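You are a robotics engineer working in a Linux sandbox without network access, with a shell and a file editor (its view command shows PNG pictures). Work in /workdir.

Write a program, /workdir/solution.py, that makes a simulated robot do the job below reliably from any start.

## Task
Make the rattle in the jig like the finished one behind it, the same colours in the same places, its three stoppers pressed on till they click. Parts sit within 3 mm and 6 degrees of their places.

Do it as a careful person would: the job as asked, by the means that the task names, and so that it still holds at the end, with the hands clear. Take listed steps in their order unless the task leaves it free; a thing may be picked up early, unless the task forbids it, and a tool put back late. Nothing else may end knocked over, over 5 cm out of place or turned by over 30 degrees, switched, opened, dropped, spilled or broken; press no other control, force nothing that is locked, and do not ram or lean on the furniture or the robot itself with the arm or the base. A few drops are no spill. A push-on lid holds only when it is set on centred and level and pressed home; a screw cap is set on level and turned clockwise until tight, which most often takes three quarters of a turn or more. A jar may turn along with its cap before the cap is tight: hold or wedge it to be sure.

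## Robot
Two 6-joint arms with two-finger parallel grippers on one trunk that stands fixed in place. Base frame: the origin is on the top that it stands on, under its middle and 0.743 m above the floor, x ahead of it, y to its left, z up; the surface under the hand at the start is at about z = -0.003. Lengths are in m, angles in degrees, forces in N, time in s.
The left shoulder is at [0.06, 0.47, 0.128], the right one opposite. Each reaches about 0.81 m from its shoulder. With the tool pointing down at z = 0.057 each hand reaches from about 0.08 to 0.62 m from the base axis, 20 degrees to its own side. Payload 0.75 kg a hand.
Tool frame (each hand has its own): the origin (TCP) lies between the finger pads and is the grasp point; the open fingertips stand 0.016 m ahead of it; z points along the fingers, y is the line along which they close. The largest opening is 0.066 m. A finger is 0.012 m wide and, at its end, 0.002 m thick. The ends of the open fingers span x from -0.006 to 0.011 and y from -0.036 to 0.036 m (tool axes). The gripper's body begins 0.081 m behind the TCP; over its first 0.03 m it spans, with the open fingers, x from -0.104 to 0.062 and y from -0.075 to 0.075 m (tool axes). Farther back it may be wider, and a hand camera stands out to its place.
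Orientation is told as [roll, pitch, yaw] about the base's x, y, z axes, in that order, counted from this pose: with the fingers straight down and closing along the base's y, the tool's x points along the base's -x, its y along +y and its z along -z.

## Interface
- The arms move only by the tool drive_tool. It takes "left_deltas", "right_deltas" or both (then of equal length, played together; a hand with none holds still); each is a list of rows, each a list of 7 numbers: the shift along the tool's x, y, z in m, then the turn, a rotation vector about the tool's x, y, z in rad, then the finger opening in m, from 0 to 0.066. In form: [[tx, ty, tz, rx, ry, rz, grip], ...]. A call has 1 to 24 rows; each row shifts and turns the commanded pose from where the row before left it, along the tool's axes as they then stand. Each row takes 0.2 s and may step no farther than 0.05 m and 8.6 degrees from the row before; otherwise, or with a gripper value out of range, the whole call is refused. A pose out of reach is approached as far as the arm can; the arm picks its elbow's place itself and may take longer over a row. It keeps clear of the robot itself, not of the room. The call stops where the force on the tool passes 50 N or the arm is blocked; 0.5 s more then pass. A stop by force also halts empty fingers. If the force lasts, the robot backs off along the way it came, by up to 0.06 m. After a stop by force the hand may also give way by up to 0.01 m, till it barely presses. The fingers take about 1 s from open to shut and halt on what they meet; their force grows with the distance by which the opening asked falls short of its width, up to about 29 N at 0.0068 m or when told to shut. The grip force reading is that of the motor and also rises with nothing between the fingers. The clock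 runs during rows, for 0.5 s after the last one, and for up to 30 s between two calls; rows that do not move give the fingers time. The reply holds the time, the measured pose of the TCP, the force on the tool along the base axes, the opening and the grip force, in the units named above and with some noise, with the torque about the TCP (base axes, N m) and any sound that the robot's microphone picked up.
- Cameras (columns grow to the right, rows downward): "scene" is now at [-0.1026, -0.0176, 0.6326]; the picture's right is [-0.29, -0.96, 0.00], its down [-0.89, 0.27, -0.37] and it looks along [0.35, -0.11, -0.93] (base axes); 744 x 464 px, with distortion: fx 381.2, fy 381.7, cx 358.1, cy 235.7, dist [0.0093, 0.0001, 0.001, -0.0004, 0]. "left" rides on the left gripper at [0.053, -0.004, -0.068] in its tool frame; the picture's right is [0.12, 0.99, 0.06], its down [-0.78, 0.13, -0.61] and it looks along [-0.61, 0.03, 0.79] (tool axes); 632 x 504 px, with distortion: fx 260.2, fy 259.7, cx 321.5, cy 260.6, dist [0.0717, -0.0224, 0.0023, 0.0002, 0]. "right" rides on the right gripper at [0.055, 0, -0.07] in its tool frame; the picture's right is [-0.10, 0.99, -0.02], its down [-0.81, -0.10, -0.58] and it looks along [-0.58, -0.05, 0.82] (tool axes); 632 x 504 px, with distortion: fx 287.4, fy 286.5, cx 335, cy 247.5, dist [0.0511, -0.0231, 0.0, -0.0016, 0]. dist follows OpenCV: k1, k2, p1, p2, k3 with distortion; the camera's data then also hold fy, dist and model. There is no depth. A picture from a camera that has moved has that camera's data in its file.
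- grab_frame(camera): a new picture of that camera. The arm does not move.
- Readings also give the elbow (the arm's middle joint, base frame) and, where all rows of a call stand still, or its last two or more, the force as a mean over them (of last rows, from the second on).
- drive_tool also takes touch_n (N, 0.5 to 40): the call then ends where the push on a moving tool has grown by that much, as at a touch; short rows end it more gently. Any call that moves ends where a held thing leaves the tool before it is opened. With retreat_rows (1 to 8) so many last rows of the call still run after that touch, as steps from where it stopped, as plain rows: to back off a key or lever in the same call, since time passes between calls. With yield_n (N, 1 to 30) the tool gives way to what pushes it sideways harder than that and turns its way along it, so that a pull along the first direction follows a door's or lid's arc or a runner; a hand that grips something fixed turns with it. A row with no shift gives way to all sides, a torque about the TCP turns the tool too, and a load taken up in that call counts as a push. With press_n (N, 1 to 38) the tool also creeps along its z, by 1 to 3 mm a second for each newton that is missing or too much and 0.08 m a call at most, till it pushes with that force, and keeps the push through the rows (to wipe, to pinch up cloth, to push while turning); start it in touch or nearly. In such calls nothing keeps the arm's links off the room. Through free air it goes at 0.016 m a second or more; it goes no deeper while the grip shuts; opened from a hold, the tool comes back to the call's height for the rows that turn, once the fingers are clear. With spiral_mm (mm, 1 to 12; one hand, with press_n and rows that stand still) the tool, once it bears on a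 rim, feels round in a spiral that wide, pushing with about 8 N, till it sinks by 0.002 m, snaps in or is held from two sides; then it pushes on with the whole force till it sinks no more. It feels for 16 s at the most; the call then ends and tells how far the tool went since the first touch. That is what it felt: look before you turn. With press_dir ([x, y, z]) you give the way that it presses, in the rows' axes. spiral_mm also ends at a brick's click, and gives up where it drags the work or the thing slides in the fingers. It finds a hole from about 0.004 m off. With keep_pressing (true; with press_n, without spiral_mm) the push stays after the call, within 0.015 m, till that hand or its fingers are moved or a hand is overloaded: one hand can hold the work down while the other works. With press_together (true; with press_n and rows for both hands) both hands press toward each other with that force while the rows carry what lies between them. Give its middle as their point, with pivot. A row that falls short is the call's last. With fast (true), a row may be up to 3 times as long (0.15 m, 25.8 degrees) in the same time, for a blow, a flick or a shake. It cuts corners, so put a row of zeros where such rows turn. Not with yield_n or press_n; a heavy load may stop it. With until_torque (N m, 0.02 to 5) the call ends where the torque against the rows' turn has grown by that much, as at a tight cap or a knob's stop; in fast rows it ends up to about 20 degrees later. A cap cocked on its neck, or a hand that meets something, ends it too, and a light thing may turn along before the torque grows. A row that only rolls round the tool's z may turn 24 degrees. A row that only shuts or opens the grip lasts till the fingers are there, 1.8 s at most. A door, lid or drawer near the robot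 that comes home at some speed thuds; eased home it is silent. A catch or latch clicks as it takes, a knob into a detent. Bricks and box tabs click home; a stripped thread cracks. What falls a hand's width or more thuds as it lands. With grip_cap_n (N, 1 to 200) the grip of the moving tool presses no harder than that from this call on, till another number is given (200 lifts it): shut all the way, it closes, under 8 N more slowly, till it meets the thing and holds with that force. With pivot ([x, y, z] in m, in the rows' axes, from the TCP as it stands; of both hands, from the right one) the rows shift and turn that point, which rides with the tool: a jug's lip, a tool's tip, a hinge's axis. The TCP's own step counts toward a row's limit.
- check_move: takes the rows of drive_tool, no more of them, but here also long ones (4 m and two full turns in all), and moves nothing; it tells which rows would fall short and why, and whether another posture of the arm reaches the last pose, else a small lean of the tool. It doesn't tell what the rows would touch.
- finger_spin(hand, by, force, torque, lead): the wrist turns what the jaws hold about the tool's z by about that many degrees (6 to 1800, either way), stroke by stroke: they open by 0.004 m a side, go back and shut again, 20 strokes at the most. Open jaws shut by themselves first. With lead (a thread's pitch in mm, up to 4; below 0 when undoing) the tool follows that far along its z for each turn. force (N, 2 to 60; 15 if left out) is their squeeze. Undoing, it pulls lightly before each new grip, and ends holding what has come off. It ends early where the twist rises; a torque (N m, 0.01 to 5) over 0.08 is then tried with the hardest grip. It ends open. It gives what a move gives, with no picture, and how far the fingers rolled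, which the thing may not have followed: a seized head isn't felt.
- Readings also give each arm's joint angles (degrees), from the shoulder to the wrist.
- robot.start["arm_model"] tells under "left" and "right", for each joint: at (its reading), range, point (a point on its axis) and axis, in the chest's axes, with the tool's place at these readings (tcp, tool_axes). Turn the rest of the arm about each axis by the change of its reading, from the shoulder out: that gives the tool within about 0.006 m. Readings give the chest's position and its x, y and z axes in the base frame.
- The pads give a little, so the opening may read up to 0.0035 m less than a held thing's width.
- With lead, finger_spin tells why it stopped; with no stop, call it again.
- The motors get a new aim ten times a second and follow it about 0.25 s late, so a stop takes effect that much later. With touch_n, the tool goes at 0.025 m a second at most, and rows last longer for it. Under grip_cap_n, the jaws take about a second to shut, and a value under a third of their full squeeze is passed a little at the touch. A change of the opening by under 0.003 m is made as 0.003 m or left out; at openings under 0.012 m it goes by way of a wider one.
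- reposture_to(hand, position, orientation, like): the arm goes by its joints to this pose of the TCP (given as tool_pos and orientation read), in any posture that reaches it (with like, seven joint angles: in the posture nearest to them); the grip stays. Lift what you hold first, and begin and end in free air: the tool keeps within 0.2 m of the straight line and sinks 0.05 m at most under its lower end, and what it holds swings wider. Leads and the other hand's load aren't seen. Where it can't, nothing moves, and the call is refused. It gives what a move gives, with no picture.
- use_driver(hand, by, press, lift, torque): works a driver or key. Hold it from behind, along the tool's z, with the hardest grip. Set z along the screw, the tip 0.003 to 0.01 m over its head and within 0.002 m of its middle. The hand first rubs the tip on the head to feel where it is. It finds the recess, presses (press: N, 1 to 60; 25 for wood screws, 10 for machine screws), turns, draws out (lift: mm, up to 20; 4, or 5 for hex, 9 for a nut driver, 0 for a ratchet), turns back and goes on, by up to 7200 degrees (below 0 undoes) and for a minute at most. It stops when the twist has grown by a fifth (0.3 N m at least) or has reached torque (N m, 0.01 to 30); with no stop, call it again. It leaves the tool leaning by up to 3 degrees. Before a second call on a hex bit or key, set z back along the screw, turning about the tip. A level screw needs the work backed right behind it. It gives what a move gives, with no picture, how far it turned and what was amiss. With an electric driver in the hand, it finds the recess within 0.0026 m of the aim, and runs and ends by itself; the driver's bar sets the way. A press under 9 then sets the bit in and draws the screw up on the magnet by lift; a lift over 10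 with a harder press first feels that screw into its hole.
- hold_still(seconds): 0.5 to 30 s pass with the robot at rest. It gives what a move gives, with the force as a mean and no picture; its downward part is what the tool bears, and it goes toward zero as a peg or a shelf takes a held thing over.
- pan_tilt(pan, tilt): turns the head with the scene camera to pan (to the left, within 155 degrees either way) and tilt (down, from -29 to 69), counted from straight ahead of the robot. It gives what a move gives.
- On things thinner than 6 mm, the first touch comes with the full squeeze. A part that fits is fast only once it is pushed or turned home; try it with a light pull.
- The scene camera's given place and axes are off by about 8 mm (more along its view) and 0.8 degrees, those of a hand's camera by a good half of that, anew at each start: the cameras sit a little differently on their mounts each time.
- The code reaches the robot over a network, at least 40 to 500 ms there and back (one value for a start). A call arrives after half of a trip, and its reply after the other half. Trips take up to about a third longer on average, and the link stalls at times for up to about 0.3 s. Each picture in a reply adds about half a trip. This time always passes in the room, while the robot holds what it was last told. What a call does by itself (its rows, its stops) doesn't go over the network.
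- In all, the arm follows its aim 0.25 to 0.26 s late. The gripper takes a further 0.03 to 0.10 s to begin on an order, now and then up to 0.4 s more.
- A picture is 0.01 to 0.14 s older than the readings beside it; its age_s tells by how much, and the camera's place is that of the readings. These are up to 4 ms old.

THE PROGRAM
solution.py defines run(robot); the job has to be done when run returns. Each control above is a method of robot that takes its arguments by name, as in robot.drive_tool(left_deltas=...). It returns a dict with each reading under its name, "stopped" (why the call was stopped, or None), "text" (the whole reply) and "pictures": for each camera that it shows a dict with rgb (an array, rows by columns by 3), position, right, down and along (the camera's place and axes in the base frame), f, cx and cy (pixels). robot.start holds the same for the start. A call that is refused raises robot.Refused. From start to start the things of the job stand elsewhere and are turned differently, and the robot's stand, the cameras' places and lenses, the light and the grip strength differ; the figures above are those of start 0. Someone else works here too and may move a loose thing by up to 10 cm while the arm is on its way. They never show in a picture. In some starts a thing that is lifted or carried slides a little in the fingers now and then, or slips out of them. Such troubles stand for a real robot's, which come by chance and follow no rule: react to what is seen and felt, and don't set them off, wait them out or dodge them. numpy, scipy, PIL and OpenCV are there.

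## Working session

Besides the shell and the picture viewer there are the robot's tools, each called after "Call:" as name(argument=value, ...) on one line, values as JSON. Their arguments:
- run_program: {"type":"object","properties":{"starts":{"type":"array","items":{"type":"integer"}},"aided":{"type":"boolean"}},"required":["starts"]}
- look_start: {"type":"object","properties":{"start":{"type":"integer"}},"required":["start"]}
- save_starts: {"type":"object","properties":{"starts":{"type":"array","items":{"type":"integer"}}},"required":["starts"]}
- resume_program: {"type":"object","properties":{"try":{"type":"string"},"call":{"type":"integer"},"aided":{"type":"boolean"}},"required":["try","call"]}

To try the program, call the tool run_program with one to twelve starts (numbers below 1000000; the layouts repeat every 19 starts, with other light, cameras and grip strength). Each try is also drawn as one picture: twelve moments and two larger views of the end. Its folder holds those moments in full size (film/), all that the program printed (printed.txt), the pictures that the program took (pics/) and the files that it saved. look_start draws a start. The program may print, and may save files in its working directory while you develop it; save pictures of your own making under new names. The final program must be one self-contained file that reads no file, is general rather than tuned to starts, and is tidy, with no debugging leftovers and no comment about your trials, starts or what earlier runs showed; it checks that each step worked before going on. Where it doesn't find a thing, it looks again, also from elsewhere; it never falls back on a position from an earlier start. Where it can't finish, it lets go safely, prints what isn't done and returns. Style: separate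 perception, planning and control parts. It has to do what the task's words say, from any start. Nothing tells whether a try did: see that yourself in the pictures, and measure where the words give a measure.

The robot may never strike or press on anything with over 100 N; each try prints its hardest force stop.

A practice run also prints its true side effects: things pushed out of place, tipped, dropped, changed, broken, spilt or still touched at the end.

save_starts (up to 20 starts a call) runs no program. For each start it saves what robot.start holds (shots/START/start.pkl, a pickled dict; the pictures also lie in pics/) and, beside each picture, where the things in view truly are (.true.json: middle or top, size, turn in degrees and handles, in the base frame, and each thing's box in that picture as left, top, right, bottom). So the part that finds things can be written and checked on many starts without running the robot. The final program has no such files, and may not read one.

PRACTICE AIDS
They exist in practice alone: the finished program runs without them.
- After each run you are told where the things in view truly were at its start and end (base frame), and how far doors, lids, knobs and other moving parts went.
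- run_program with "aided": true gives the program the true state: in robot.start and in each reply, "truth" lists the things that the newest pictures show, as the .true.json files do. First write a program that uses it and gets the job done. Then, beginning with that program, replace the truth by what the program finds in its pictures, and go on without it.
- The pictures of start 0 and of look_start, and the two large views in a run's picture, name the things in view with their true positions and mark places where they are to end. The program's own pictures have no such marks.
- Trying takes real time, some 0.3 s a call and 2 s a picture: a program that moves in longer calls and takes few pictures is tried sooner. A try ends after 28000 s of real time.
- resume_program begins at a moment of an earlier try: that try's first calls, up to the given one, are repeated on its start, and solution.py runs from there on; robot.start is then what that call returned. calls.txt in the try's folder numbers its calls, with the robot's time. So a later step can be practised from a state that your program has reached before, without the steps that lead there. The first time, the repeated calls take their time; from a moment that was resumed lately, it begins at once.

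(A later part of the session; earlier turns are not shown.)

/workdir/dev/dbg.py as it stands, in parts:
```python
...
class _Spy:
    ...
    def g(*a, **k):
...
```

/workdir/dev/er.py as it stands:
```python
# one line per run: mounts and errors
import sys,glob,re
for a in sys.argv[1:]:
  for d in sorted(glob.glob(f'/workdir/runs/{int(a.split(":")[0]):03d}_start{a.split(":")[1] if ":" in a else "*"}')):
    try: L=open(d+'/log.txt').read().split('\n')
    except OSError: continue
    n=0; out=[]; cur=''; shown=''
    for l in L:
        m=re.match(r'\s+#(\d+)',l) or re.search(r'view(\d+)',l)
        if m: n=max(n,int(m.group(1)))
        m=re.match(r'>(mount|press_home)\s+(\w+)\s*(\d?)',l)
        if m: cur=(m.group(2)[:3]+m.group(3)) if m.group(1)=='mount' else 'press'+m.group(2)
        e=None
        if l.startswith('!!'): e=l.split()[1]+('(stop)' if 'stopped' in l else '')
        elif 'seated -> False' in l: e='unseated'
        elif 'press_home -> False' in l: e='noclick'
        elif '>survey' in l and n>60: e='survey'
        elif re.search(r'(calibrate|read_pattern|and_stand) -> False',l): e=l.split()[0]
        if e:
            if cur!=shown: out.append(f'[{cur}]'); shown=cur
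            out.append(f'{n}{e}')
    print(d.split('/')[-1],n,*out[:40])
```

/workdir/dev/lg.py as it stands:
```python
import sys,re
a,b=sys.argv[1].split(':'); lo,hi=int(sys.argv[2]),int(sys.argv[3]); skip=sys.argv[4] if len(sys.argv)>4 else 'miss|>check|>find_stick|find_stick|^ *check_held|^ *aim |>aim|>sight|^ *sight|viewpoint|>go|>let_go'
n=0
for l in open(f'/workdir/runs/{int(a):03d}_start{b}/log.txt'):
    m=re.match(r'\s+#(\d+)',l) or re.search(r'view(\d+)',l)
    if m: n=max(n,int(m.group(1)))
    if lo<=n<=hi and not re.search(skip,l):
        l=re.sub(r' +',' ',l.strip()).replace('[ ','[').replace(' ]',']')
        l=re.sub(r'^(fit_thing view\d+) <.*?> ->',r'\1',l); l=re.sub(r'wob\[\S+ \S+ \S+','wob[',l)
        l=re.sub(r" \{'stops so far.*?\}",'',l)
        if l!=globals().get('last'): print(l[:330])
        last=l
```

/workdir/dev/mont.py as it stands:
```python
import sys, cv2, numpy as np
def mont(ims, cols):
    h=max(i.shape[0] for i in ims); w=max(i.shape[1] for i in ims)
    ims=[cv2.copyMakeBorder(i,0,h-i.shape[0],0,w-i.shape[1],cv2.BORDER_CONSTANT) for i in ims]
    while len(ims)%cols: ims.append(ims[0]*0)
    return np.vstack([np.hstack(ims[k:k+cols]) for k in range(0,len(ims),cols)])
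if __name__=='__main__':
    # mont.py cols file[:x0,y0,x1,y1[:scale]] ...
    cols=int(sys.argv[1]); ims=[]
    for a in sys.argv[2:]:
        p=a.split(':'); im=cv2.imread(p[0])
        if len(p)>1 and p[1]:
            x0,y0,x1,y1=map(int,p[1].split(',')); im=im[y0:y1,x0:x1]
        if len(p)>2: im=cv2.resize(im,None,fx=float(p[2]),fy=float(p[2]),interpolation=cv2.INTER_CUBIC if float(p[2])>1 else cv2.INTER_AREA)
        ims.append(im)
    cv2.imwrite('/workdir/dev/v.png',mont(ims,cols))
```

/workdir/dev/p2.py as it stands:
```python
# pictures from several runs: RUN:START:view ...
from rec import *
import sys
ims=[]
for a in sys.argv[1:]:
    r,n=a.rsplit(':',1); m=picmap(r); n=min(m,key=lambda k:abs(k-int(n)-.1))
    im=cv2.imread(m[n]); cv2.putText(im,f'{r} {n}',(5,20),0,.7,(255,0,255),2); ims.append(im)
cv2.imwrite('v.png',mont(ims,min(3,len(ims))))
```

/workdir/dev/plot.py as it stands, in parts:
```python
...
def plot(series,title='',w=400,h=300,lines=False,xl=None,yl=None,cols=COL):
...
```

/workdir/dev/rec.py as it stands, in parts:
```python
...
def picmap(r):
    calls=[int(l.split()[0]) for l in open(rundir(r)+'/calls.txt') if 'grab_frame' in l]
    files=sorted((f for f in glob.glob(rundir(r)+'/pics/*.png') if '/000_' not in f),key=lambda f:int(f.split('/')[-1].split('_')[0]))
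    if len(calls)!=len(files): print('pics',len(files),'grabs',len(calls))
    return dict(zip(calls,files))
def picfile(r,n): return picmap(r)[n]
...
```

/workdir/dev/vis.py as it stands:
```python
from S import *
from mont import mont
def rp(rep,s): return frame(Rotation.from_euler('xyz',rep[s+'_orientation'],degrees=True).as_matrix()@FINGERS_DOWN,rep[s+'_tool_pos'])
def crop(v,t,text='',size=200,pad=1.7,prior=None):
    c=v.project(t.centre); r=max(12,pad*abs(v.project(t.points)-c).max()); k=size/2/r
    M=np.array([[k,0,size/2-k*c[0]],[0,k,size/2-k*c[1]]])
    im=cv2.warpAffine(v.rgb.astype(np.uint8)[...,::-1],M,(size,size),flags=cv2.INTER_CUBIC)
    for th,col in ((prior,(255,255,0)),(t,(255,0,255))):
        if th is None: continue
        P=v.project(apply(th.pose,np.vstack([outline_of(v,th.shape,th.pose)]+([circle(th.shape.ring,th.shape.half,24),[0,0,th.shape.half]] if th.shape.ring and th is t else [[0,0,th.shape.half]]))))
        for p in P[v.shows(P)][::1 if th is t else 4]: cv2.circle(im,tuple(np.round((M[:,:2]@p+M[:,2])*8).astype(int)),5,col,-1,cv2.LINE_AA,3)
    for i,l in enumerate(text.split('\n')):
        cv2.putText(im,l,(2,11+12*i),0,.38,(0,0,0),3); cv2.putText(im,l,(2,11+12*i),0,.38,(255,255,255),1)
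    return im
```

Call:
run_program(starts=[4,10,14,15,17,18,19,2])

```text
start 4: the program ran to its end; ended at 1107 s after 616 calls; force stops 0; side effects: none; picture: runs/022_start4/film.png
truly, at the start (base frame, m): red bottle top middle [0.357, 0.355, 0.014], turned 73.0 degrees; white bead middle [0.187, -0.366, -0.002], turned 88.0 degrees; yellow bottle top middle [0.419, 0.297, 0.014], turned 93.0 degrees; green bottle top middle [0.359, 0.295, 0.014], turned -81.0 degrees; black bead middle [0.165, -0.209, -0.002], turned 60.0 degrees; red bottle top middle [0.419, 0.358, 0.014], turned 87.0 degrees; yellow bottle top middle [0.36, 0.236, 0.014], turned 88.0 degrees; blue bead middle [0.37, -0.265, -0.002], turned -117.0 degrees; green bottle top middle [0.421, 0.24, 0.014], turned -87.0 degrees; stopper middle [0.303, -0.202, 0.009], turned 116.0 degrees; stopper middle [0.304, -0.306, 0.009], turned -29.0 degrees; stopper middle [0.302, -0.425, -0.002], turned 3.0 degrees; bead board middle [0.278, -0.284, -0.001], turned -87.0 degrees; bottle top board middle [0.389, 0.297, 0.003], turned -89.0 degrees; rattle stick middle [0.253, -0.004, 0.025], turned -89.0 degrees; finished rattle middle [0.483, -0.001, 0.099], turned -89.0 degrees
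truly, at the end (base frame, m): red bottle top middle [0.254, -0.046, 0.031], turned -72.0 degrees; yellow bottle top middle [0.255, -0.108, 0.014], turned -58.0 degrees; green bottle top middle [0.255, -0.107, 0.031], turned 129.0 degrees; red bottle top middle [0.254, 0.016, 0.014], turned -71.0 degrees; yellow bottle top middle [0.254, 0.016, 0.031], turned -54.0 degrees; blue bead middle [0.254, -0.108, 0.025], turned 135.0 degrees; green bottle top middle [0.254, -0.046, 0.014], turned 72.0 degrees; stopper middle [0.253, 0.016, 0.051], turned 90.0 degrees; stopper middle [0.304, -0.306, 0.009], turned -29.0 degrees; stopper middle [0.302, -0.425, -0.002], turned 3.0 degrees; bead board middle [0.278, -0.284, -0.001], turned -87.0 degrees; bottle top board middle [0.387, 0.298, 0.003], turned -89.0 degrees
Not done: no orange stopper was found. The three pins hold [3, 3, 3] of their 4 parts each.
calls 616 cpu 152 filled [3, 3, 3] 555go 615find

start 10: the program ran to its end; ended at 919 s after 595 calls; force stops 0; side effects: none; picture: runs/022_start10/film.png
truly, at the start (base frame, m): red bottle top middle [0.212, -0.282, 0.023], turned 112.0 degrees; white bead middle [0.318, 0.336, 0.018], turned -141.0 degrees; yellow bottle top middle [0.187, -0.227, 0.023], turned -75.0 degrees; green bottle top middle [0.292, -0.311, 0.023], turned -52.0 degrees; black bead middle [0.241, 0.243, 0.007], turned -146.0 degrees; red bottle top middle [0.269, -0.256, 0.023], turned 108.0 degrees; yellow bottle top middle [0.246, -0.201, 0.023], turned 122.0 degrees; blue bead middle [0.285, 0.159, 0.007], turned -105.0 degrees; green bottle top middle [0.235, -0.336, 0.023], turned 104.0 degrees; stopper middle [0.315, 0.298, 0.018], turned -57.0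 degrees; stopper middle [0.345, 0.316, 0.018], turned 77.0 degrees; stopper middle [0.359, 0.449, 0.007], turned -51.0 degrees; finished rattle middle [0.112, 0.024, 0.108], turned 91.0 degrees; rattle stick middle [0.342, 0.027, 0.034], turned 91.0 degrees; bottle top board middle [0.241, -0.269, 0.011], turned 114.0 degrees; bead board middle [0.366, 0.345, 0.008], turned 82.0 degrees
truly, at the end (base frame, m): red bottle top middle [0.342, 0.008, 0.023], turned -119.0 degrees; white bead middle [0.342, 0.008, 0.034], turned 47.0 degrees; yellow bottle top middle [0.343, 0.008, 0.04], turned 43.0 degrees; green bottle top middle [0.341, 0.071, 0.023], turned 87.0 degrees; red bottle top middle [0.341, 0.069, 0.04], turned -115.0 degrees; yellow bottle top middle [0.34, 0.132, 0.023], turned 70.0 degrees; green bottle top middle [0.341, 0.131, 0.04], turned -109.0 degrees; stopper middle [0.342, 0.07, 0.059], turned 153.0 degrees; stopper middle [0.343, 0.008, 0.059], turned -81.0 degrees; stopper middle [0.341, 0.132, 0.059], turned -140.0 degrees; bead board middle [0.366, 0.345, 0.008], turned 82.0 degrees; bottle top board middle [0.239, -0.271, 0.011], turned 114.0 degrees
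calls 595 cpu 69 filled [4, 4, 4]

start 14: the program ran to its end; ended at 828 s after 550 calls; force stops 0; side effects: none; picture: runs/022_start14/film.png
truly, at the start (base frame, m): red bottle top middle [0.344, 0.183, 0.023], turned 79.0 degrees; white bead middle [0.297, -0.365, 0.018], turned -53.0 degrees; yellow bottle top middle [0.345, 0.31, 0.023], turned 98.0 degrees; green bottle top middle [0.276, 0.185, 0.023], turned 76.0 degrees; black bead middle [0.354, -0.471, 0.006], turned 63.0 degrees; red bottle top middle [0.278, 0.249, 0.023], turned -86.0 degrees; yellow bottle top middle [0.278, 0.313, 0.023], turned -101.0 degrees; blue bead middle [0.402, -0.347, 0.006], turned 8.0 degrees; green bottle top middle [0.342, 0.248, 0.023], turned -68.0 degrees; stopper middle [0.259, -0.255, 0.006], turned -21.0 degrees; stopper middle [0.265, -0.336, 0.018], turned 34.0 degrees; stopper middle [0.293, -0.434, 0.018], turned -53.0 degrees; finished rattle middle [0.516, -0.059, 0.107], turned -86.0 degrees; bottle top board middle [0.31, 0.248, 0.011], turned -91.0 degrees; rattle stick middle [0.286, -0.074, 0.036], turned -86.0 degrees; bead board middle [0.247, -0.366, 0.007], turned -76.0 degrees
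truly, at the end (base frame, m): red bottle top middle [0.289, -0.119, 0.042], turned -49.0 degrees; yellow bottle top middle [0.286, -0.054, 0.042], turned -77.0 degrees; green bottle top middle [0.291, -0.12, 0.024], turned -54.0 degrees; red bottle top middle [0.286, -0.054, 0.024], turned 75.0 degrees; yellow bottle top middle [0.294, -0.186, 0.024], turned 111.0 degrees; blue bead middle [0.295, -0.185, 0.035], turned 9.0 degrees; green bottle top middle [0.294, -0.186, 0.042], turned 148.0 degrees; stopper middle [0.294, -0.186, 0.062], turned -119.0 degrees; stopper middle [0.29, -0.119, 0.062], turned 61.0 degrees; stopper middle [0.286, -0.053, 0.062], turned -129.0 degrees; bead board middle [0.247, -0.366, 0.007], turned -76.0 degrees; bottle top board middle [0.308, 0.253, 0.011], turned -92.0 degrees; rattle stick middle [0.287, -0.073, 0.036], turned -86.0 degrees
calls 550 cpu 60 filled [4, 4, 4] 47pick 310pick

start 15: the program ran to its end; ended at 731 s after 545 calls; force stops 0; side effects: none; picture: runs/022_start15/film.png
truly, at the start (base frame, m): red bottle top middle [0.337, 0.214, 0.022], turned 55.0 degrees; white bead middle [0.166, -0.147, 0.007], turned -32.0 degrees; yellow bottle top middle [0.365, 0.268, 0.022], turned 94.0 degrees; green bottle top middle [0.284, 0.243, 0.022], turned -104.0 degrees; black bead middle [0.256, -0.455, 0.007], turned -69.0 degrees; red bottle top middle [0.313, 0.162, 0.022], turned 71.0 degrees; yellow bottle top middle [0.26, 0.191, 0.022], turned -103.0 degrees; blue bead middle [0.338, -0.174, 0.007], turned -30.0 degrees; green bottle top middle [0.31, 0.294, 0.022], turned 63.0 degrees; stopper middle [0.19, -0.256, 0.018], turned 55.0 degrees; stopper middle [0.214,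 -0.31, 0.018], turned 146.0 degrees; stopper middle [0.295, -0.469, 0.007], turned 73.0 degrees; finished rattle middle [0.511, -0.048, 0.108], turned -93.0 degrees; rattle stick middle [0.281, -0.035, 0.033], turned -93.0 degrees; bottle top board middle [0.312, 0.229, 0.011], turned -117.0 degrees; bead board middle [0.21, -0.318, 0.008], turned -60.0 degrees
truly, at the end (base frame, m): red bottle top middle [0.283, -0.016, 0.023], turned -85.0 degrees; yellow bottle top middle [0.281, -0.017, 0.039], turned -56.0 degrees; green bottle top middle [0.279, -0.077, 0.023], turned 122.0 degrees; red bottle top middle [0.279, -0.077, 0.039], turned -65.0 degrees; yellow bottle top middle [0.276, -0.138, 0.023], turned 133.0 degrees; blue bead middle [0.275, -0.137, 0.033], turned -48.0 degrees; green bottle top middle [0.275, -0.138, 0.039], turned -81.0 degrees; stopper middle [0.275, -0.137, 0.058], turned 24.0 degrees; stopper middle [0.279, -0.077, 0.058], turned 101.0 degrees; stopper middle [0.282, -0.016, 0.058], turned -15.0 degrees; bead board middle [0.21, -0.318, 0.008], turned -60.0 degrees; bottle top board middle [0.31, 0.23, 0.011], turned -117.0 degrees
calls 545 cpu 60 filled [4, 4, 4]

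start 17: the program ran to its end; ended at 705 s after 555 calls; force stops 0; side effects: none; picture: runs/022_start17/film.png
truly, at the start (base frame, m): red bottle top middle [0.279, 0.281, 0.021], turned 133.0 degrees; white bead middle [0.47, -0.37, 0.016], turned 32.0 degrees; yellow bottle top middle [0.309, 0.224, 0.021], turned 111.0 degrees; green bottle top middle [0.244, 0.191, 0.021], turned -50.0 degrees; black bead middle [0.206, -0.144, 0.003], turned -58.0 degrees; red bottle top middle [0.34, 0.162, 0.021], turned 101.0 degrees; yellow bottle top middle [0.216, 0.252, 0.021], turned -94.0 degrees; blue bead middle [0.327, -0.26, 0.014], turned 80.0 degrees; green bottle top middle [0.276, 0.132, 0.021], turned -65.0 degrees; stopper middle [0.441, -0.321, 0.016], turned 161.0 degrees; stopper middle [0.403, -0.444, 0.016], turned -118.0 degrees; stopper middle [0.502, -0.432, 0.016], turned -55.0 degrees; rattle stick middle [0.29, -0.092, 0.034], turned -85.0 degrees; finished rattle middle [0.519, -0.072, 0.103], turned -85.0 degrees; bottle top board middle [0.277, 0.207, 0.008], turned -64.0 degrees; bead board middle [0.423, -0.385, 0.004], turned -66.0 degrees
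truly, at the end (base frame, m): red bottle top middle [0.288, -0.07, 0.022], turned 2.0 degrees; yellow bottle top middle [0.302, -0.209, 0.022], turned -103.0 degrees; green bottle top middle [0.295, -0.138, 0.022], turned -176.0 degrees; black bead middle [0.294, -0.139, 0.034], turned -124.0 degrees; red bottle top middle [0.295, -0.139, 0.041], turned -12.0 degrees; yellow bottle top middle [0.289, -0.069, 0.041], turned 148.0 degrees; blue bead middle [0.301, -0.208, 0.034], turned 40.0 degrees; green bottle top middle [0.301, -0.209, 0.041], turned -177.0 degrees; stopper middle [0.295, -0.139, 0.062], turned 176.0 degrees; stopper middle [0.3, -0.209, 0.062], turned -119.0 degrees; stopper middle [0.289, -0.07, 0.062], turned -37.0 degrees; bead board middle [0.423, -0.385, 0.004], turned -66.0 degrees; bottle top board middle [0.277, 0.208, 0.008], turned -64.0 degrees; rattle stick middle [0.29, -0.091, 0.034], turned -85.0 degrees
calls 555 cpu 57 filled [4, 4, 4] 149pick

start 18: the program ran to its end; ended at 777 s after 533 calls; force stops 0; side effects: none; picture: runs/022_start18/film.png
truly, at the start (base frame, m): red bottle top middle [0.344, 0.164, 0.022], turned 65.0 degrees; white bead middle [0.285, -0.215, 0.006], turned -172.0 degrees; yellow bottle top middle [0.394, 0.27, 0.022], turned -124.0 degrees; green bottle top middle [0.401, 0.137, 0.022], turned 67.0 degrees; black bead middle [0.329, -0.342, 0.006], turned -165.0 degrees; red bottle top middle [0.367, 0.216, 0.022], turned 57.0 degrees; yellow bottle top middle [0.426, 0.191, 0.022], turned -115.0 degrees; blue bead middle [0.327, -0.141, 0.006], turned 86.0 degrees; green bottle top middle [0.45, 0.245, 0.022], turned 64.0 degrees; stopper middle [0.178,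 -0.214, 0.017], turned -54.0 degrees; stopper middle [0.213, -0.285, 0.017], turned 136.0 degrees; stopper middle [0.219, -0.35, 0.017], turned -8.0 degrees; finished rattle middle [0.485, -0.07, 0.107], turned -95.0 degrees; rattle stick middle [0.255, -0.051, 0.033], turned -95.0 degrees; bottle top board middle [0.397, 0.203, 0.011], turned -114.0 degrees; bead board middle [0.197, -0.299, 0.007], turned -93.0 degrees
truly, at the end (base frame, m): red bottle top middle [0.257, -0.033, 0.022], turned -75.0 degrees; yellow bottle top middle [0.256, -0.033, 0.039], turned 14.0 degrees; green bottle top middle [0.251, -0.094, 0.022], turned -3.0 degrees; red bottle top middle [0.251, -0.094, 0.039], turned -93.0 degrees; yellow bottle top middle [0.247, -0.155, 0.022], turned 67.0 degrees; green bottle top middle [0.245, -0.155, 0.039], turned -113.0 degrees; stopper middle [0.256, -0.033, 0.058], turned -119.0 degrees; stopper middle [0.251, -0.094, 0.058], turned 44.0 degrees; stopper middle [0.246, -0.155, 0.058], turned -112.0 degrees; bead board middle [0.197, -0.299, 0.007], turned -93.0 degrees; bottle top board middle [0.395, 0.207, 0.011], turned -116.0 degrees
calls 533 cpu 60 filled [4, 4, 4] 277pick

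start 19: the program ran to its end; ended at 1170 s after 741 calls; force stops 0; side effects: none; picture: runs/022_start19/film.png
truly, at the start (base frame, m): red bottle top middle [0.127, 0.276, 0.021], turned 94.0 degrees; white bead middle [0.169, -0.35, 0.005], turned 107.0 degrees; yellow bottle top middle [0.142, 0.214, 0.021], turned -76.0 degrees; green bottle top middle [0.063, 0.257, 0.021], turned -68.0 degrees; black bead middle [0.358, -0.095, 0.005], turned -108.0 degrees; red bottle top middle [0.08, 0.198, 0.021], turned 112.0 degrees; yellow bottle top middle [0.095, 0.137, 0.021], turned 109.0 degrees; blue bead middle [0.318, -0.485, 0.005], turned -47.0 degrees; green bottle top middle [0.158, 0.154, 0.021], turned 89.0 degrees; stopper middle [0.295, -0.258, 0.017], turned -97.0 degrees; stopper middle [0.259, -0.337, 0.017], turned -16.0 degrees; stopper middle [0.269, -0.42, 0.017], turned 8.0 degrees; finished rattle middle [0.462, -0.057, 0.105], turned -86.0 degrees; rattle stick middle [0.232, -0.073, 0.034], turned -86.0 degrees; bottle top board middle [0.112, 0.205, 0.01], turned -75.0 degrees; bead board middle [0.267, -0.344, 0.006], turned -79.0 degrees
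truly, at the end (base frame, m): red bottle top middle [0.232, -0.051, 0.022], turned -9.0 degrees; white bead middle [0.232, -0.052, 0.033], turned 58.0 degrees; yellow bottle top middle [0.241, -0.182, 0.022], turned -168.0 degrees; green bottle top middle [0.237, -0.117, 0.022], turned -161.0 degrees; black bead middle [0.236, -0.118, 0.033], turned 97.0 degrees; red bottle top middle [0.235, -0.117, 0.04], turned 24.0 degrees; yellow bottle top middle [0.231, -0.051, 0.04], turned -7.0 degrees; blue bead middle [0.241, -0.183, 0.033], turned -42.0 degrees; green bottle top middle [0.24, -0.183, 0.04], turned -14.0 degrees; stopper middle [0.24, -0.183, 0.06], turned 176.0 degrees; stopper middle [0.231, -0.052, 0.06], turned -45.0 degrees; stopper middle [0.236, -0.117, 0.06], turned 1.0 degrees; bead board middle [0.272, -0.345, 0.006], turned -80.0 degrees; bottle top board middle [0.109, 0.21, 0.01], turned -75.0 degrees; rattle stick middle [0.233, -0.072, 0.034], turned -86.0 degrees
calls 741 cpu 153 filled [4, 4, 4] 270approach 355approach

start 2: the program ran to its end; ended at 938 s after 613 calls; force stops 0; side effects: none; picture: runs/022_start2/film.png
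truly, at the start (base frame, m): red bottle top middle [0.362, 0.239, 0.021], turned -72.0 degrees; white bead middle [0.187, -0.338, 0.017], turned 72.0 degrees; yellow bottle top middle [0.302, 0.231, 0.021], turned -74.0 degrees; green bottle top middle [0.368, 0.178, 0.021], turned 108.0 degrees; black bead middle [0.304, -0.263, 0.005], turned -81.0 degrees; red bottle top middle [0.306, 0.173, 0.021], turned 109.0 degrees; yellow bottle top middle [0.373, 0.119, 0.021], turned -72.0 degrees; blue bead middle [0.435, -0.51, 0.005], turned -96.0 degrees; green bottle top middle [0.314, 0.113, 0.021], turned -90.0 degrees; stopper middle [0.243, -0.368, 0.017], turned -177.0 degrees; stopper middle [0.252, -0.429, 0.017], turned -34.0 degrees; stopper middle [0.261, -0.463, 0.017], turned -52.0 degrees; bottle top board middle [0.337, 0.175, 0.01], turned -84.0 degrees; rattle stick middle [0.325, -0.102, 0.033], turned -93.0 degrees; finished rattle middle [0.555, -0.113, 0.106], turned -93.0 degrees; bead board middle [0.243, -0.413, 0.006], turned -88.0 degrees
truly, at the end (base frame, m): red bottle top middle [0.324, -0.144, 0.039], turned 141.0 degrees; yellow bottle top middle [0.327, -0.084, 0.039], turned 141.0 degrees; green bottle top middle [0.324, -0.145, 0.022], turned -103.0 degrees; black bead middle [0.324, -0.145, 0.033], turned 20.0 degrees; red bottle top middle [0.328, -0.082, 0.022], turned -28.0 degrees; yellow bottle top middle [0.322, -0.207, 0.022], turned 157.0 degrees; blue bead middle [0.321, -0.207, 0.033], turned -91.0 degrees; green bottle top middle [0.322, -0.207, 0.039], turned 141.0 degrees; stopper middle [0.323, -0.145, 0.058], turned 152.0 degrees; stopper middle [0.327, -0.083, 0.058], turned -48.0 degrees; stopper middle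 [0.32, -0.207, 0.058], turned -42.0 degrees; bead board middle [0.243, -0.413, 0.006], turned -88.0 degrees; bottle top board middle [0.337, 0.177, 0.01], turned -85.0 degrees; rattle stick middle [0.326, -0.102, 0.033], turned -93.0 degrees
calls 613 cpu 64 filled [4, 4, 4] 102pick
```

```bash
cd /workdir && python3 dev/er.py 22 && python3 dev/lg.py 22:4 515 620 '#|miss|go ->|>go|learn|check_held|held|sight |wood|head_view' | cut -c1-170 | head -90
```

```text
022_start10 595
022_start14 550 [red0] 47pick(stop) [yel0] 310pick
022_start15 545
022_start17 555 [yel2] 149pick
022_start18 533 [whi0] 182survey [yel0] 277pick(stop)
022_start19 741 [whi0] 197survey 217survey 233survey 246survey 270approach 288survey 304survey 318survey 331survey 355approach
022_start2 613 [gre1] 102pick [whi0] 211survey
022_start4 616 [ora0] 468unseated 475survey 486survey 493survey 504survey 554go 614find
inspect -> [] 2.5s
>inspect [269.3 -345.5 7.4]
locate_part view520 orange [309.3 -307.5 7.3] -> <orange [313.9 -305.2 11.9] ax[0.3 -0.5 57.3] q0.89> 54/64 sw-0.22 0.1s
fit_thing view518 <orange [314.3 -305.4 12.1] ax[0.3 -0.8 57.3] q0.56> 36/64 sw0.29 0.0s
locate_part view520 orange [307.3 -417.5 7.3] -> <orange [310.6 -422.6 4.8] ax[-0.7 -0.7 57.3] q0.93> 59/64 sw-0.47 0.0s
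fit_thing view518 <orange [312.9 -424.3 1.6] ax[-0.8 -0.7 57.3] q0.57> 17/17 sw0.13 0.0s
inspect -> [] 2.7s
>inspect [310.6 -422.6 4.8]
inspect -> [] 2.0s
>inspect [313.9 -305.2 11.9]
inspect -> [] 2.8s
>inspect [265.8 -175.6 7.4]
inspect -> [] 2.6s
>inspect [99.3 -349. 7.4]
inspect -> [] 1.1s
>inspect [439.2 -342. 7.4]
inspect -> [] 2.4s
>inspect [272.7 -515.5 7.4]
inspect -> [] 1.9s
>inspect [95.8 -179.1 7.4]
inspect -> [] 1.2s
>inspect [435.7 -172.1 7.4]
inspect -> [] 2.0s
>inspect [102.8 -519. 7.4]
!! go NoWay('the right arm has no clear way')
inspect -> [] 8.5s
>inspect [442.7 -512. 7.4]
inspect -> [] 1.4s
>inspect [262.3 -5.6 7.4]
locate_part view565 black [274.3 110.4 7.3] -> <black [271.9 118. 1.6] ax[-6.5 56.9 0.] q0.77> 49/64 sw-1.38 0.1s
fit_thing view563 <black [273.2 114.8 5.4] ax[-19.4 53.9 0.1] q0.55> 35/64 sw-2.52 0.0s
inspect -> [] 3.4s
>inspect [432.3 -2.1 7.4]
inspect -> [] 2.2s
>inspect [92.3 -9.1 7.4]
locate_part view571 white [238.3 86.9 7.3] -> <white [245.3 93. 4.2] ax[-5.1 57.1 -0.] q0.71> 33/64 sw-1.57 0.1s
fit_thing view574 <white [245.3 93. 4.2] ax[-5.1 57.1 -0.] q0.00> 0/1 sw0.80 0.0s
inspect -> [] 2.3s
>inspect [258.8 164.4 7.4]
inspect -> [] 2.6s
>inspect [88.8 160.9 7.4]
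inspect -> [] 1.4s
>inspect [428.8 167.8 7.4]
inspect -> [] 1.5s
>inspect [255.3 334.3 7.4]
inspect -> [] 2.8s
>inspect [85.3 330.8 7.4]
inspect -> [] 1.0s
>inspect [425.3 337.8 7.4]
inspect -> [] 3.0s
>inspect [251.8 504.3 7.4]
inspect -> [] 0.8s
>inspect [81.9 500.8 7.4]
inspect -> [] 1.4s
>inspect [421.8 507.8 7.4]
inspect -> [] 0.9s
!! find GiveUp('no orange stopper was found')
>withdraw
withdraw -> True 0.0s
```

```bash
cd /workdir && python3 dev/lg.py 22:4 450 486 '#|miss|go ->|>go|check_held|find_stick|sight |wood|head_view|aim ' | cut -c1-190 | head -60; cd dev; python3 p2.py 22:4:464 22:4:466 22:4:468 22:4:477 22:4:523 22:4:528
```

```text
fit_thing view451 <orange [260.8 15.7 64.7] ax[2.8 2.2 57.2] q0.60> 18/28 sw0.93 0.0s
fit_thing view451 <orange [260.8 15.7 64.7] ax[2.8 2.1 57.2] q0.60> 18/28 sw0.93 0.0s
held <orange [4.3 0.5 9.6] ax[-3.2 2. -57.2] q0.60>
learn_from_jig view451 -> [262.2 -5.5 -6.8]y-89t[0. 0.] 223/288 wob[ 0.3 0.3 -0.4 -0.4 -0.5 -0.1] tab-6.4 s0.949 0.1s
aim-pose [1.1 -1. -4.4]
fit_thing view461 <orange [263.5 15.5 53.2] ax[0.3 1.6 57.3] q0.67> 20/24 sw0.33 0.0s
fit_thing view461 <orange [263.5 15.5 53.2] ax[0.3 1.6 57.3] q0.70> 21/24 sw0.33 0.0s
held <orange [2.6 0.1 8.] ax[-1.1 1.8 -57.3] q0.70>
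learn_from_jig view461 -> [263. -4.9 -6.6]y-89t[0. -0.1] 148/207 wob[ 0.4 0. -0.2 -0.6 0.3 0.] tab-6.4 s0.949 0.1s
aim-pose [-0.8 -0.4 5.9]
>let_go
>seated orange 0
learn_from_jig view464 -> [262.7 -5.4 -6.8]y-89t[0. 0.1] 261/355 wob[ 0.2 0.3 -0.6 -0.7 0.4 0.1] tab-6.3 s0.949 0.1s
fit_thing view464 <orange [262.4 14.7 55.2] ax[-0.6 -0.4 57.3] q0.61> 39/64 sw0.15 0.0s
fit_thing view464 <orange [262.4 14.7 55.2] ax[-0.6 -0.5 57.3] q0.62> 40/64 sw0.14 0.0s
learn_from_jig view466 -> [262.4 -5.6 -6.2]y-89t[0.1 0.1] 340/422 wob[ -0.3 0.1 0.2 -0.5 0.7 0.1] tab-6.5 s0.949 0.1s
fit_thing view466 <orange [262.3 14.6 56.1] ax[1.9 -0.4 57.3] q0.48> 31/64 sw-0.21 0.0s
fit_thing view466 <orange [262.2 14.4 55.9] ax[1.9 -0.5 57.3] q0.47> 30/64 sw0.15 0.0s
learn_from_jig view468 -> [262.5 -4.7 -5.9]y-89t[0.1 -0.] 349/455 wob[ -0.3 -0. 0.7 -0.7 0.7 0.1] tab-6.6 s0.949 0.1s
fit_thing view468 <orange [262.5 15.2 55.4] ax[0.8 -0.2 57.3] q0.53> 34/64 sw-0.59 0.0s
fit_thing view468 <orange [262.5 15.2 55.3] ax[0.8 -0.1 57.3] q0.53> 34/64 sw-0.67 0.0s
seated -> False 0.6s
mount -> False 4.8s
>mount orange 0
>find orange
>inspect [310.3 -423.4 3.9]
inspect -> [] 2.5s
>inspect [314.7 -305.9 9.8]
inspect -> [] 2.6s
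>survey 0 60
learn_from_jig view479 -> [263.2 -4.9 -6.5]y-89t[0. 0.] 207/246 wob[ -0.1 0.3 0. -0.7 0.7 0.1] tab-6.6 s0.949 0.1s
find_boards view479 -> True 0.8s
survey -> True 1.6s
>inspect [314. -302. 7.4]
locate_part view481 orange [312. -416. 7.4] -> <orange [313.3 -422. 3.2] ax[-1. 0.1 57.3] q0.87> 51/64 sw-0.53 0.1s
fit_thing view483 <orange [313.5 -424.6 0.9] ax[-1.3 -0.1 57.3] q0.88> 56/64 sw-0.25 0.0s
inspect -> [<orange [313.5 -424.6 0.9] ax[-1.3 -0.1 57.3] q2.87>] 3.0s
>inspect [313.5 -424.6 0.9]
inspect -> [] 3.1s
>survey -30 66
```

View /workdir/dev/v.png

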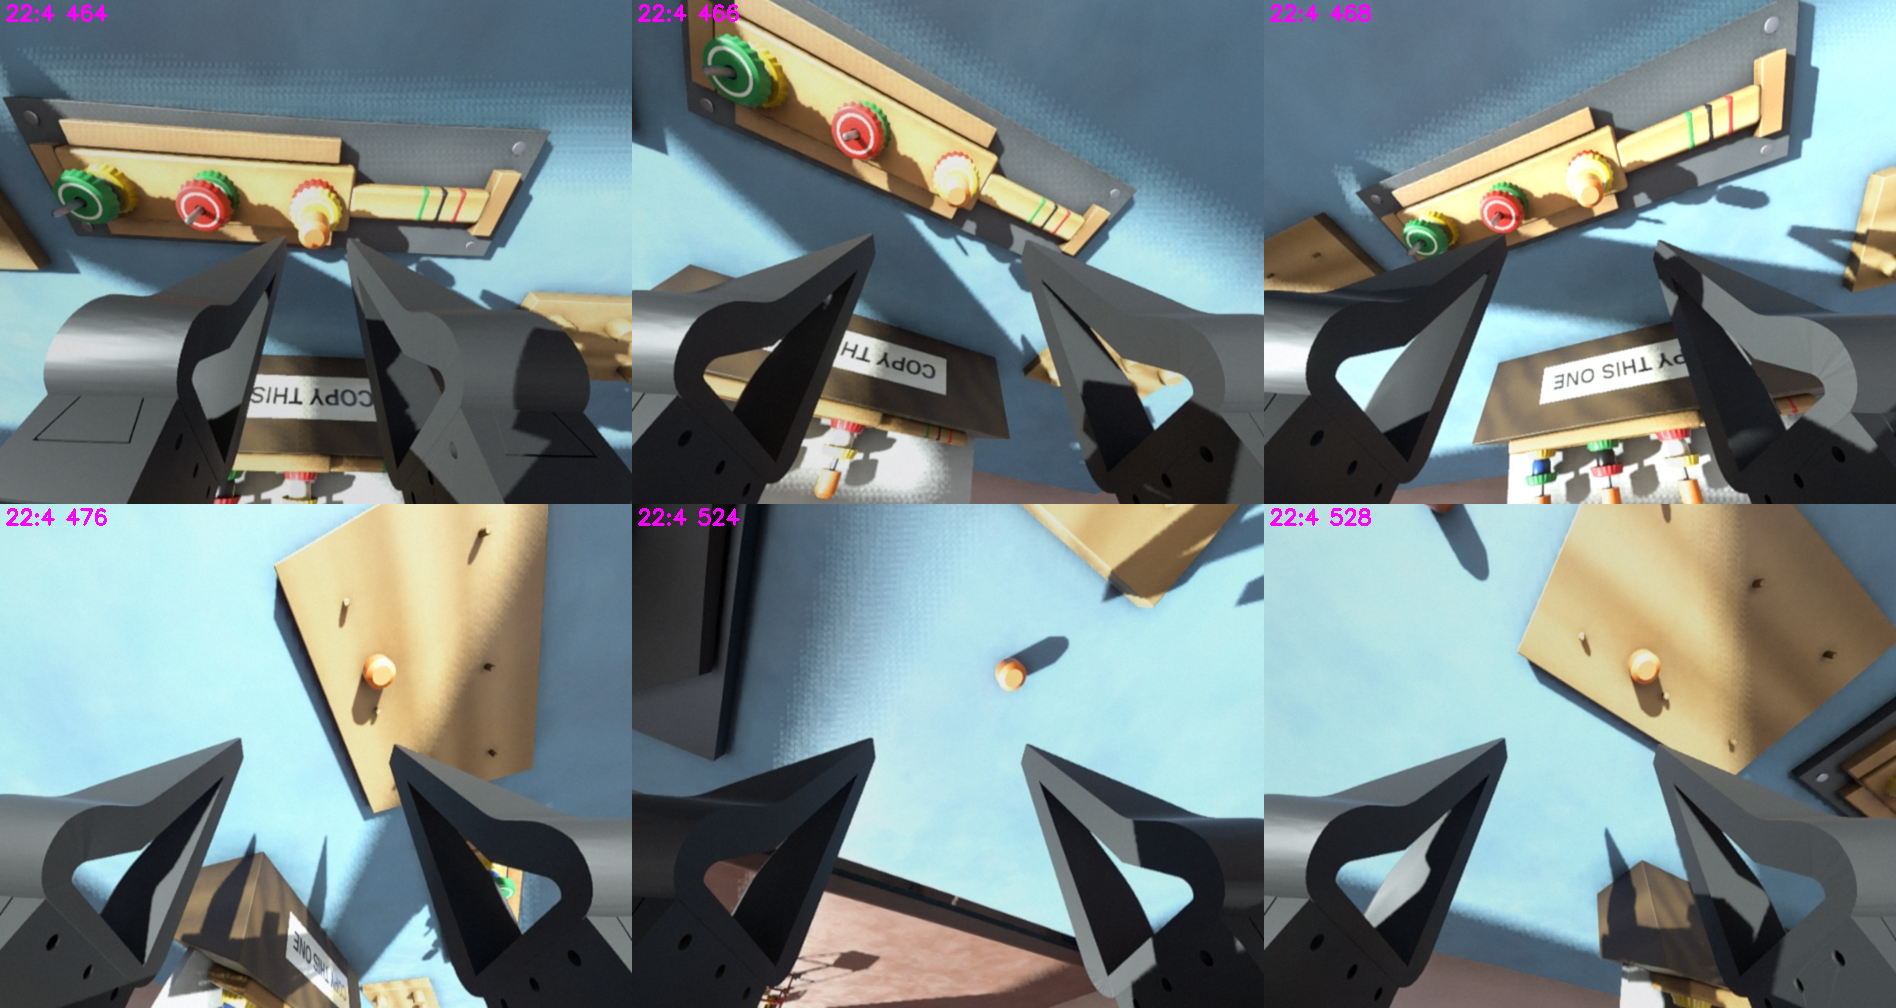

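```bash
cd /workdir/dev && cat > t31.py <<'E'
from rec import *
from plot import plot
ims=[]
im=cv2.imread(picfile('22:4',476))[...,::-1].astype(float); g=cv2.GaussianBlur(im,(0,0),1.5)
w=g[20:250:4,410:470:2].reshape(-1,3)
ims.append(plot([(w[:,2],w[:,0]),(w[:,2],w[:,1])],'wood R,G vs B',500,400,xl=(0,260),yl=(0,260)))
s=im[152:182,366:392].reshape(-1,3)
ims.append(plot([(s[:,1],s[:,0]),(s[:,1],s[:,2]),(w[:,1],w[:,0]),(w[:,1],w[:,2])],'stopper R,B; wood R,B vs G',500,400,xl=(0,260),yl=(0,260)))
ims.append(cv2.resize(im[135:200,345:410,::-1].astype(np.uint8),(400,400),interpolation=cv2.INTER_CUBIC))
im2=cv2.imread(picfile('22:4',464)); ims.append(cv2.resize(im2[175:255,275:355],(400,400),interpolation=cv2.INTER_CUBIC))
cv2.imwrite('v.png',mont(ims,4))
for r in ('22:4','22:19','20:0','22:10','22:15'):
    m=picmap(r); 
    for side in ('left','right','scene'):
        fs=[f for f in m.values() if side in f][::3]; a=np.array([np.percentile(cv2.imread(f)[...,::-1].reshape(-1,3),99.95,0) for f in fs])
        print(r,side,a.max(0),np.median(a,0),end=' | ')
    print()
E
python3 t31.py; cd ..; python3 dev/lg.py 22:19 185 380 '#|miss|go ->|>go|check_held|find_stick|sight |wood|head_view|aim |orange|blue|learn|boards|survey ->' | cut -c1-150 | head -80
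```

```text
22:4 left [255. 255. 255.] [240. 251. 255.] | 22:4 right [255. 255. 255.] [248.5 244.  245. ] | 22:4 scene [252.     249.3925 253.    ] [250.5     247.69625 253.     ] | 
22:19 left [255. 255. 255.] [255. 255. 255.] | 22:19 right [255. 255. 255.] [252.  239.5 255. ] | 22:19 scene [249. 255. 255.] [247. 255. 255.] | 
20:0 left [249. 246. 255.] [241.  230.  236.5] | 20:0 right [255. 255. 255.] [220.      227.36825 239.5    ] | 20:0 scene [255. 247. 223.] [255. 247. 223.] | 
22:10 left [255. 255. 255.] [255. 246. 234.] | 22:10 right [255. 255. 255.] [241. 227. 220.] | 22:10 scene [255. 255. 234.] [255. 255. 234.] | 
22:15 left [255. 255. 255.] [255. 237. 253.] | 22:15 right [255. 255. 255.] [255. 249. 243.] | 22:15 scene [253. 210. 240.] [253. 210. 240.] | 
fit_thing view185 <red [86.5 196.8 15.1] ax[0.3 1.4 57.3] q1.00> 96/96 sw0.34 0.0s
locate_part view183 yellow [98.9 134.3 7.2] -> <yellow [101.5 134.2 16.5] ax[0.3 0. 57.3] q0.85> 78/96 sw0.05 0.1s
fit_thing view185 <yellow [101.6 135.2 17.] ax[0.7 0.3 57.3] q0.92> 88/96 sw0.34 0.0s
locate_part view183 yellow [236.9 10.3 7.2] -> <yellow [241.3 4.7 1.6] ax[3.8 -28.6 49.5] q0.77> 57/96 sw-0.16 0.1s
fit_thing view185 <yellow [236.4 12.5 8.] ax[4.4 -29.3 49.1] q0.62> 40/64 sw-1.85 0.0s
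locate_part view183 green [168.9 150.3 7.2] -> <green [166.5 151.4 13.7] ax[0.2 0.1 57.3] q0.97> 96/96 sw0.22 0.0s
fit_thing view185 <green [166.4 152.8 14.7] ax[0.9 0.4 57.3] q0.98> 94/96 sw0.00 0.0s
locate_part view183 white [94.9 124.3 7.2] -> <white [102.2 142.9 48.2] ax[-0.7 0.2 57.3] q0.73> 43/64 sw2.69 0.1s
fit_thing view185 <white [99.3 134.5 23.3] ax[-0.3 0.1 57.3] q0.05> 3/64 sw2.53 0.0s
inspect -> [<red [86.5 196.8 15.1] ax[0.3 1.4 57.3] q2.97> <green [166.4 152.8 14.7] ax[0.9 0.4 57.3] q2.96> <yellow [101.6 135.2 17.] ax[0.7 0.3 57.3
>inspect [102.2 142.9 48.2]
locate_part view187 red [86.2 200.9 7.2] -> <red [84.7 196.1 14.2] ax[-0.2 0.8 57.3] q0.97> 92/96 sw0.29 0.0s
fit_thing view189 <red [84.9 196.3 14.4] ax[0.3 -0. 57.3] q0.95> 91/96 sw0.11 0.0s
locate_part view187 yellow [98.2 136.9 7.2] -> <yellow [100.2 134.2 15.1] ax[0.2 0.4 57.3] q0.80> 74/96 sw0.35 0.1s
fit_thing view189 <yellow [100.2 134.6 16.3] ax[0.3 0.7 57.3] q0.89> 85/96 sw0.18 0.0s
locate_part view187 green [166.2 150.9 7.2] -> <green [165. 151.8 13.4] ax[0.1 -0.1 57.3] q0.99> 95/96 sw0.20 0.0s
fit_thing view189 <green [165.3 151.8 14.2] ax[0.2 0. 57.3] q1.00> 96/96 sw0.37 0.0s
locate_part view187 white [96.2 130.9 7.2] -> <white [105.1 141.1 48.3] ax[-0.3 -0. 57.3] q0.70> 31/64 sw2.84 0.1s
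fit_thing view189 <white [98.8 137.6 25.1] ax[-0.1 -0.2 57.3] q0.56> 36/64 sw3.24 0.0s
locate_part view189 white [92.2 126.9 7.2] -> <white [97.4 139.5 31.3] ax[-52.5 23. 0.2] q0.75> 55/64 sw2.52 0.1s
fit_thing view187 <white [100.1 135.8 21.7] ax[-50.2 27.5 -1.] q0.45> 29/64 sw4.70 0.0s
inspect -> [<green [165.3 151.8 14.2] ax[0.2 0. 57.3] q2.99> <red [84.9 196.3 14.4] ax[0.3 -0. 57.3] q2.97> <yellow [100.2 134.6 16.3] ax[0.3 0.7 57.3
>inspect [97.4 139.5 31.3]
locate_part view191 red [87.4 199.5 7.2] -> <red [86.9 196.8 15.4] ax[0.5 0.4 57.3] q0.99> 94/96 sw0.38 0.0s
fit_thing view193 <red [86.9 197.8 16.2] ax[0.4 0.9 57.3] q1.00> 96/96 sw0.32 0.0s
locate_part view191 yellow [105.4 135.5 7.2] -> <yellow [102.4 134.9 16.6] ax[0.7 0.2 57.3] q0.91> 84/96 sw0.11 0.1s
fit_thing view193 <yellow [102.1 136. 18.] ax[0.9 0.6 57.3] q0.92> 88/96 sw0.29 0.0s
locate_part view191 green [165.4 149.5 7.2] -> <green [167.3 152.4 15.3] ax[0.5 -0.1 57.3] q0.94> 94/96 sw0.10 0.0s
fit_thing view193 <green [166. 153.6 16.6] ax[1.2 0.5 57.3] q0.99> 75/76 sw-0.12 0.0s
inspect -> [<red [86.9 197.8 16.2] ax[0.4 0.9 57.3] q2.99> <green [166. 153.6 16.6] ax[1.2 0.5 57.3] q2.94> <yellow [102.1 136. 18.] ax[0.9 0.6 57.3] 
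>inspect [90. -658. 13.4]
inspect -> [] 1.7s
>survey 0 60
>inspect [102. 128. 7.2]
locate_part view204 red [84. 192. 7.2] -> <red [86.1 196.7 17.7] ax[-0.1 0.3 57.3] q0.78> 23/33 sw0.22 0.2s
fit_thing view206 <red [86.1 196.7 16.7] ax[1.2 0.3 57.3] q1.00> 58/58 sw0.22 0.0s
locate_part view204 yellow [100. 134. 7.2] -> <yellow [100.9 135.3 15.7] ax[-0.1 0.2 57.3] q0.88> 79/96 sw0.52 0.2s
fit_thing view206 <yellow [101.6 134.9 17.] ax[0.8 -0.1 57.3] q0.92> 88/96 sw0.33 0.0s
locate_part view204 green [170. 152. 7.2] -> <green [165.4 153.1 15.2] ax[0.3 -0.3 57.3] q0.99> 94/96 sw0.37 0.0s
fit_thing view206 <green [166.1 152.5 16.4] ax[0.5 -0.2 57.3] q1.00> 96/96 sw0.26 0.0s
locate_part view206 black [56. 24. 7.2] -> <black [53.4 23.5 11.3] ax[-15.8 55.1 -0.1] q0.76> 24/26 sw0.19 0.1s
fit_thing view204 <black [53.4 23.5 11.3] ax[-15.8 55.1 -0.1] q0.00> 0/1 sw0.00 0.0s
inspect -> [<green [166.1 152.5 16.4] ax[0.5 -0.2 57.3] q2.99> <yellow [101.6 134.9 17.] ax[0.8 -0.1 57.3] q2.91> <red [86.1 196.7 16.7] ax[1.2 0.3 57
>inspect [88. -676. 7.2]
inspect -> [] 2.3s
>inspect [222. -280. 7.2]
>survey -30 66
>inspect [98. 124. 7.2]
locate_part view222 red [88. 202. 7.2] -> <red [87. 198. 15.5] ax[0.3 0.4 57.3] q0.98> 93/96 sw0.40 0.0s
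fit_thing view224 <red [86.7 198.6 16.] ax[-0. 0.9 57.3] q0.99> 95/96 sw0.24 0.0s
locate_part view222 yellow [106. 134. 7.2] -> <yellow [102.6 135.9 16.2] ax[0.7 0.4 57.3] q0.93> 87/96 sw0.45 0.0s
fit_thing view224 <yellow [102.2 136.9 16.6] ax[0.7 0.9 57.3] q0.94> 90/96 sw0.29 0.0s
locate_part view222 green [166. 152. 7.2] -> <green [167.8 153.6 15.] ax[0.1 0.2 57.3] q0.95> 96/96 sw0.55 0.0s
fit_thing view224 <green [166.2 154.7 16.1] ax[0. 0.5 57.3] q1.00> 32/32 sw0.33 0.0s
inspect -> [<red [86.7 198.6 16.] ax[-0. 0.9 57.3] q2.98> <yellow [102.2 136.9 16.6] ax[0.7 0.9 57.3] q2.95> <green [166.2 154.7 16.1] ax[0. 0.5 57.3]
>inspect [180. -360. 7.2]
>inspect [254. -276. 7.2]
locate_part view231 black [278. -206. 7.2] -> <black [280.7 -211.6 10.1] ax[5. -57.1 0.4] q0.74> 26/64 sw0.25 0.1s
fit_thing view233 <black [285.4 -207.4 2.2] ax[8.4 -56.7 0.2] q0.37> 11/24 sw0.09 0.0s
locate_part view233 black [356. -130. 7.2] -> <black [357.1 -115.8 10.6] ax[0.3 -0. 57.3] q1.00> 64/64 sw-0.77 0.0s
fit_thing view231 <black [363.8 -101.5 2.] ax[0.4 -0.1 57.3] q1.00> 64/64 sw-0.16 0.0s
>survey 30 66
>inspect [104. 676. 7.2]
inspect -> [] 2.3s
>inspect [220. -272. 7.2]
>survey 0 50
>inspect [102. 128. 7.2]
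locate_part view251 red [88. 202. 7.2] -> <red [86.8 198. 15.4] ax[0.3 0.1 57.3] q0.99> 94/96 sw0.51 0.0s
fit_thing view253 <red [86.6 198.7 16.1] ax[0.1 0.7 57.3] q1.00> 96/96 sw0.22 0.0s
locate_part view251 yellow [102. 134. 7.2] -> <yellow [102.4 135.9 16.2] ax[0.8 0.3 57.3] q0.92> 85/96 sw0.33 0.1s
fit_thing view253 <yellow [102.2 137.1 16.7] ax[0.8 1. 57.3] q0.94> 90/96 sw0.36 0.0s
locate_part view251 green [166. 152. 7.2] -> <green [167.3 153.6 15.3] ax[0.3 0.2 57.3] q0.96> 96/96 sw0.45 0.0s
fit_thing view253 <green [165.9 154.8 16.4] ax[0.5 0.6 57.3] q1.00> 38/38 sw0.22 0.0s
inspect -> [<red [86.6 198.7 16.1] ax[0.1 0.7 57.3] q2.99> <yellow [102.2 137.1 16.7] ax[0.8 1. 57.3] q2.94> <green [165.9 154.8 16.4] ax[0.5 0.6 57.3
>inspect [176. -354. 7.2]
>inspect [264. -312. 7.2]
>inspect [263.8 -417.3 7.2]
locate_part view264 white [171.8 -355.3 7.2] -> <white [175. -356.9 4.7] ax[-0.3 -0.5 57.3] q0.78> 42/50 sw0.53 0.1s
fit_thing view266 <white [174.6 -356.6 3.9] ax[-0.2 -0.7 57.3] q0.84> 26/31 sw0.34 0.0s
>inspect [175. -356.9 4.7]
```

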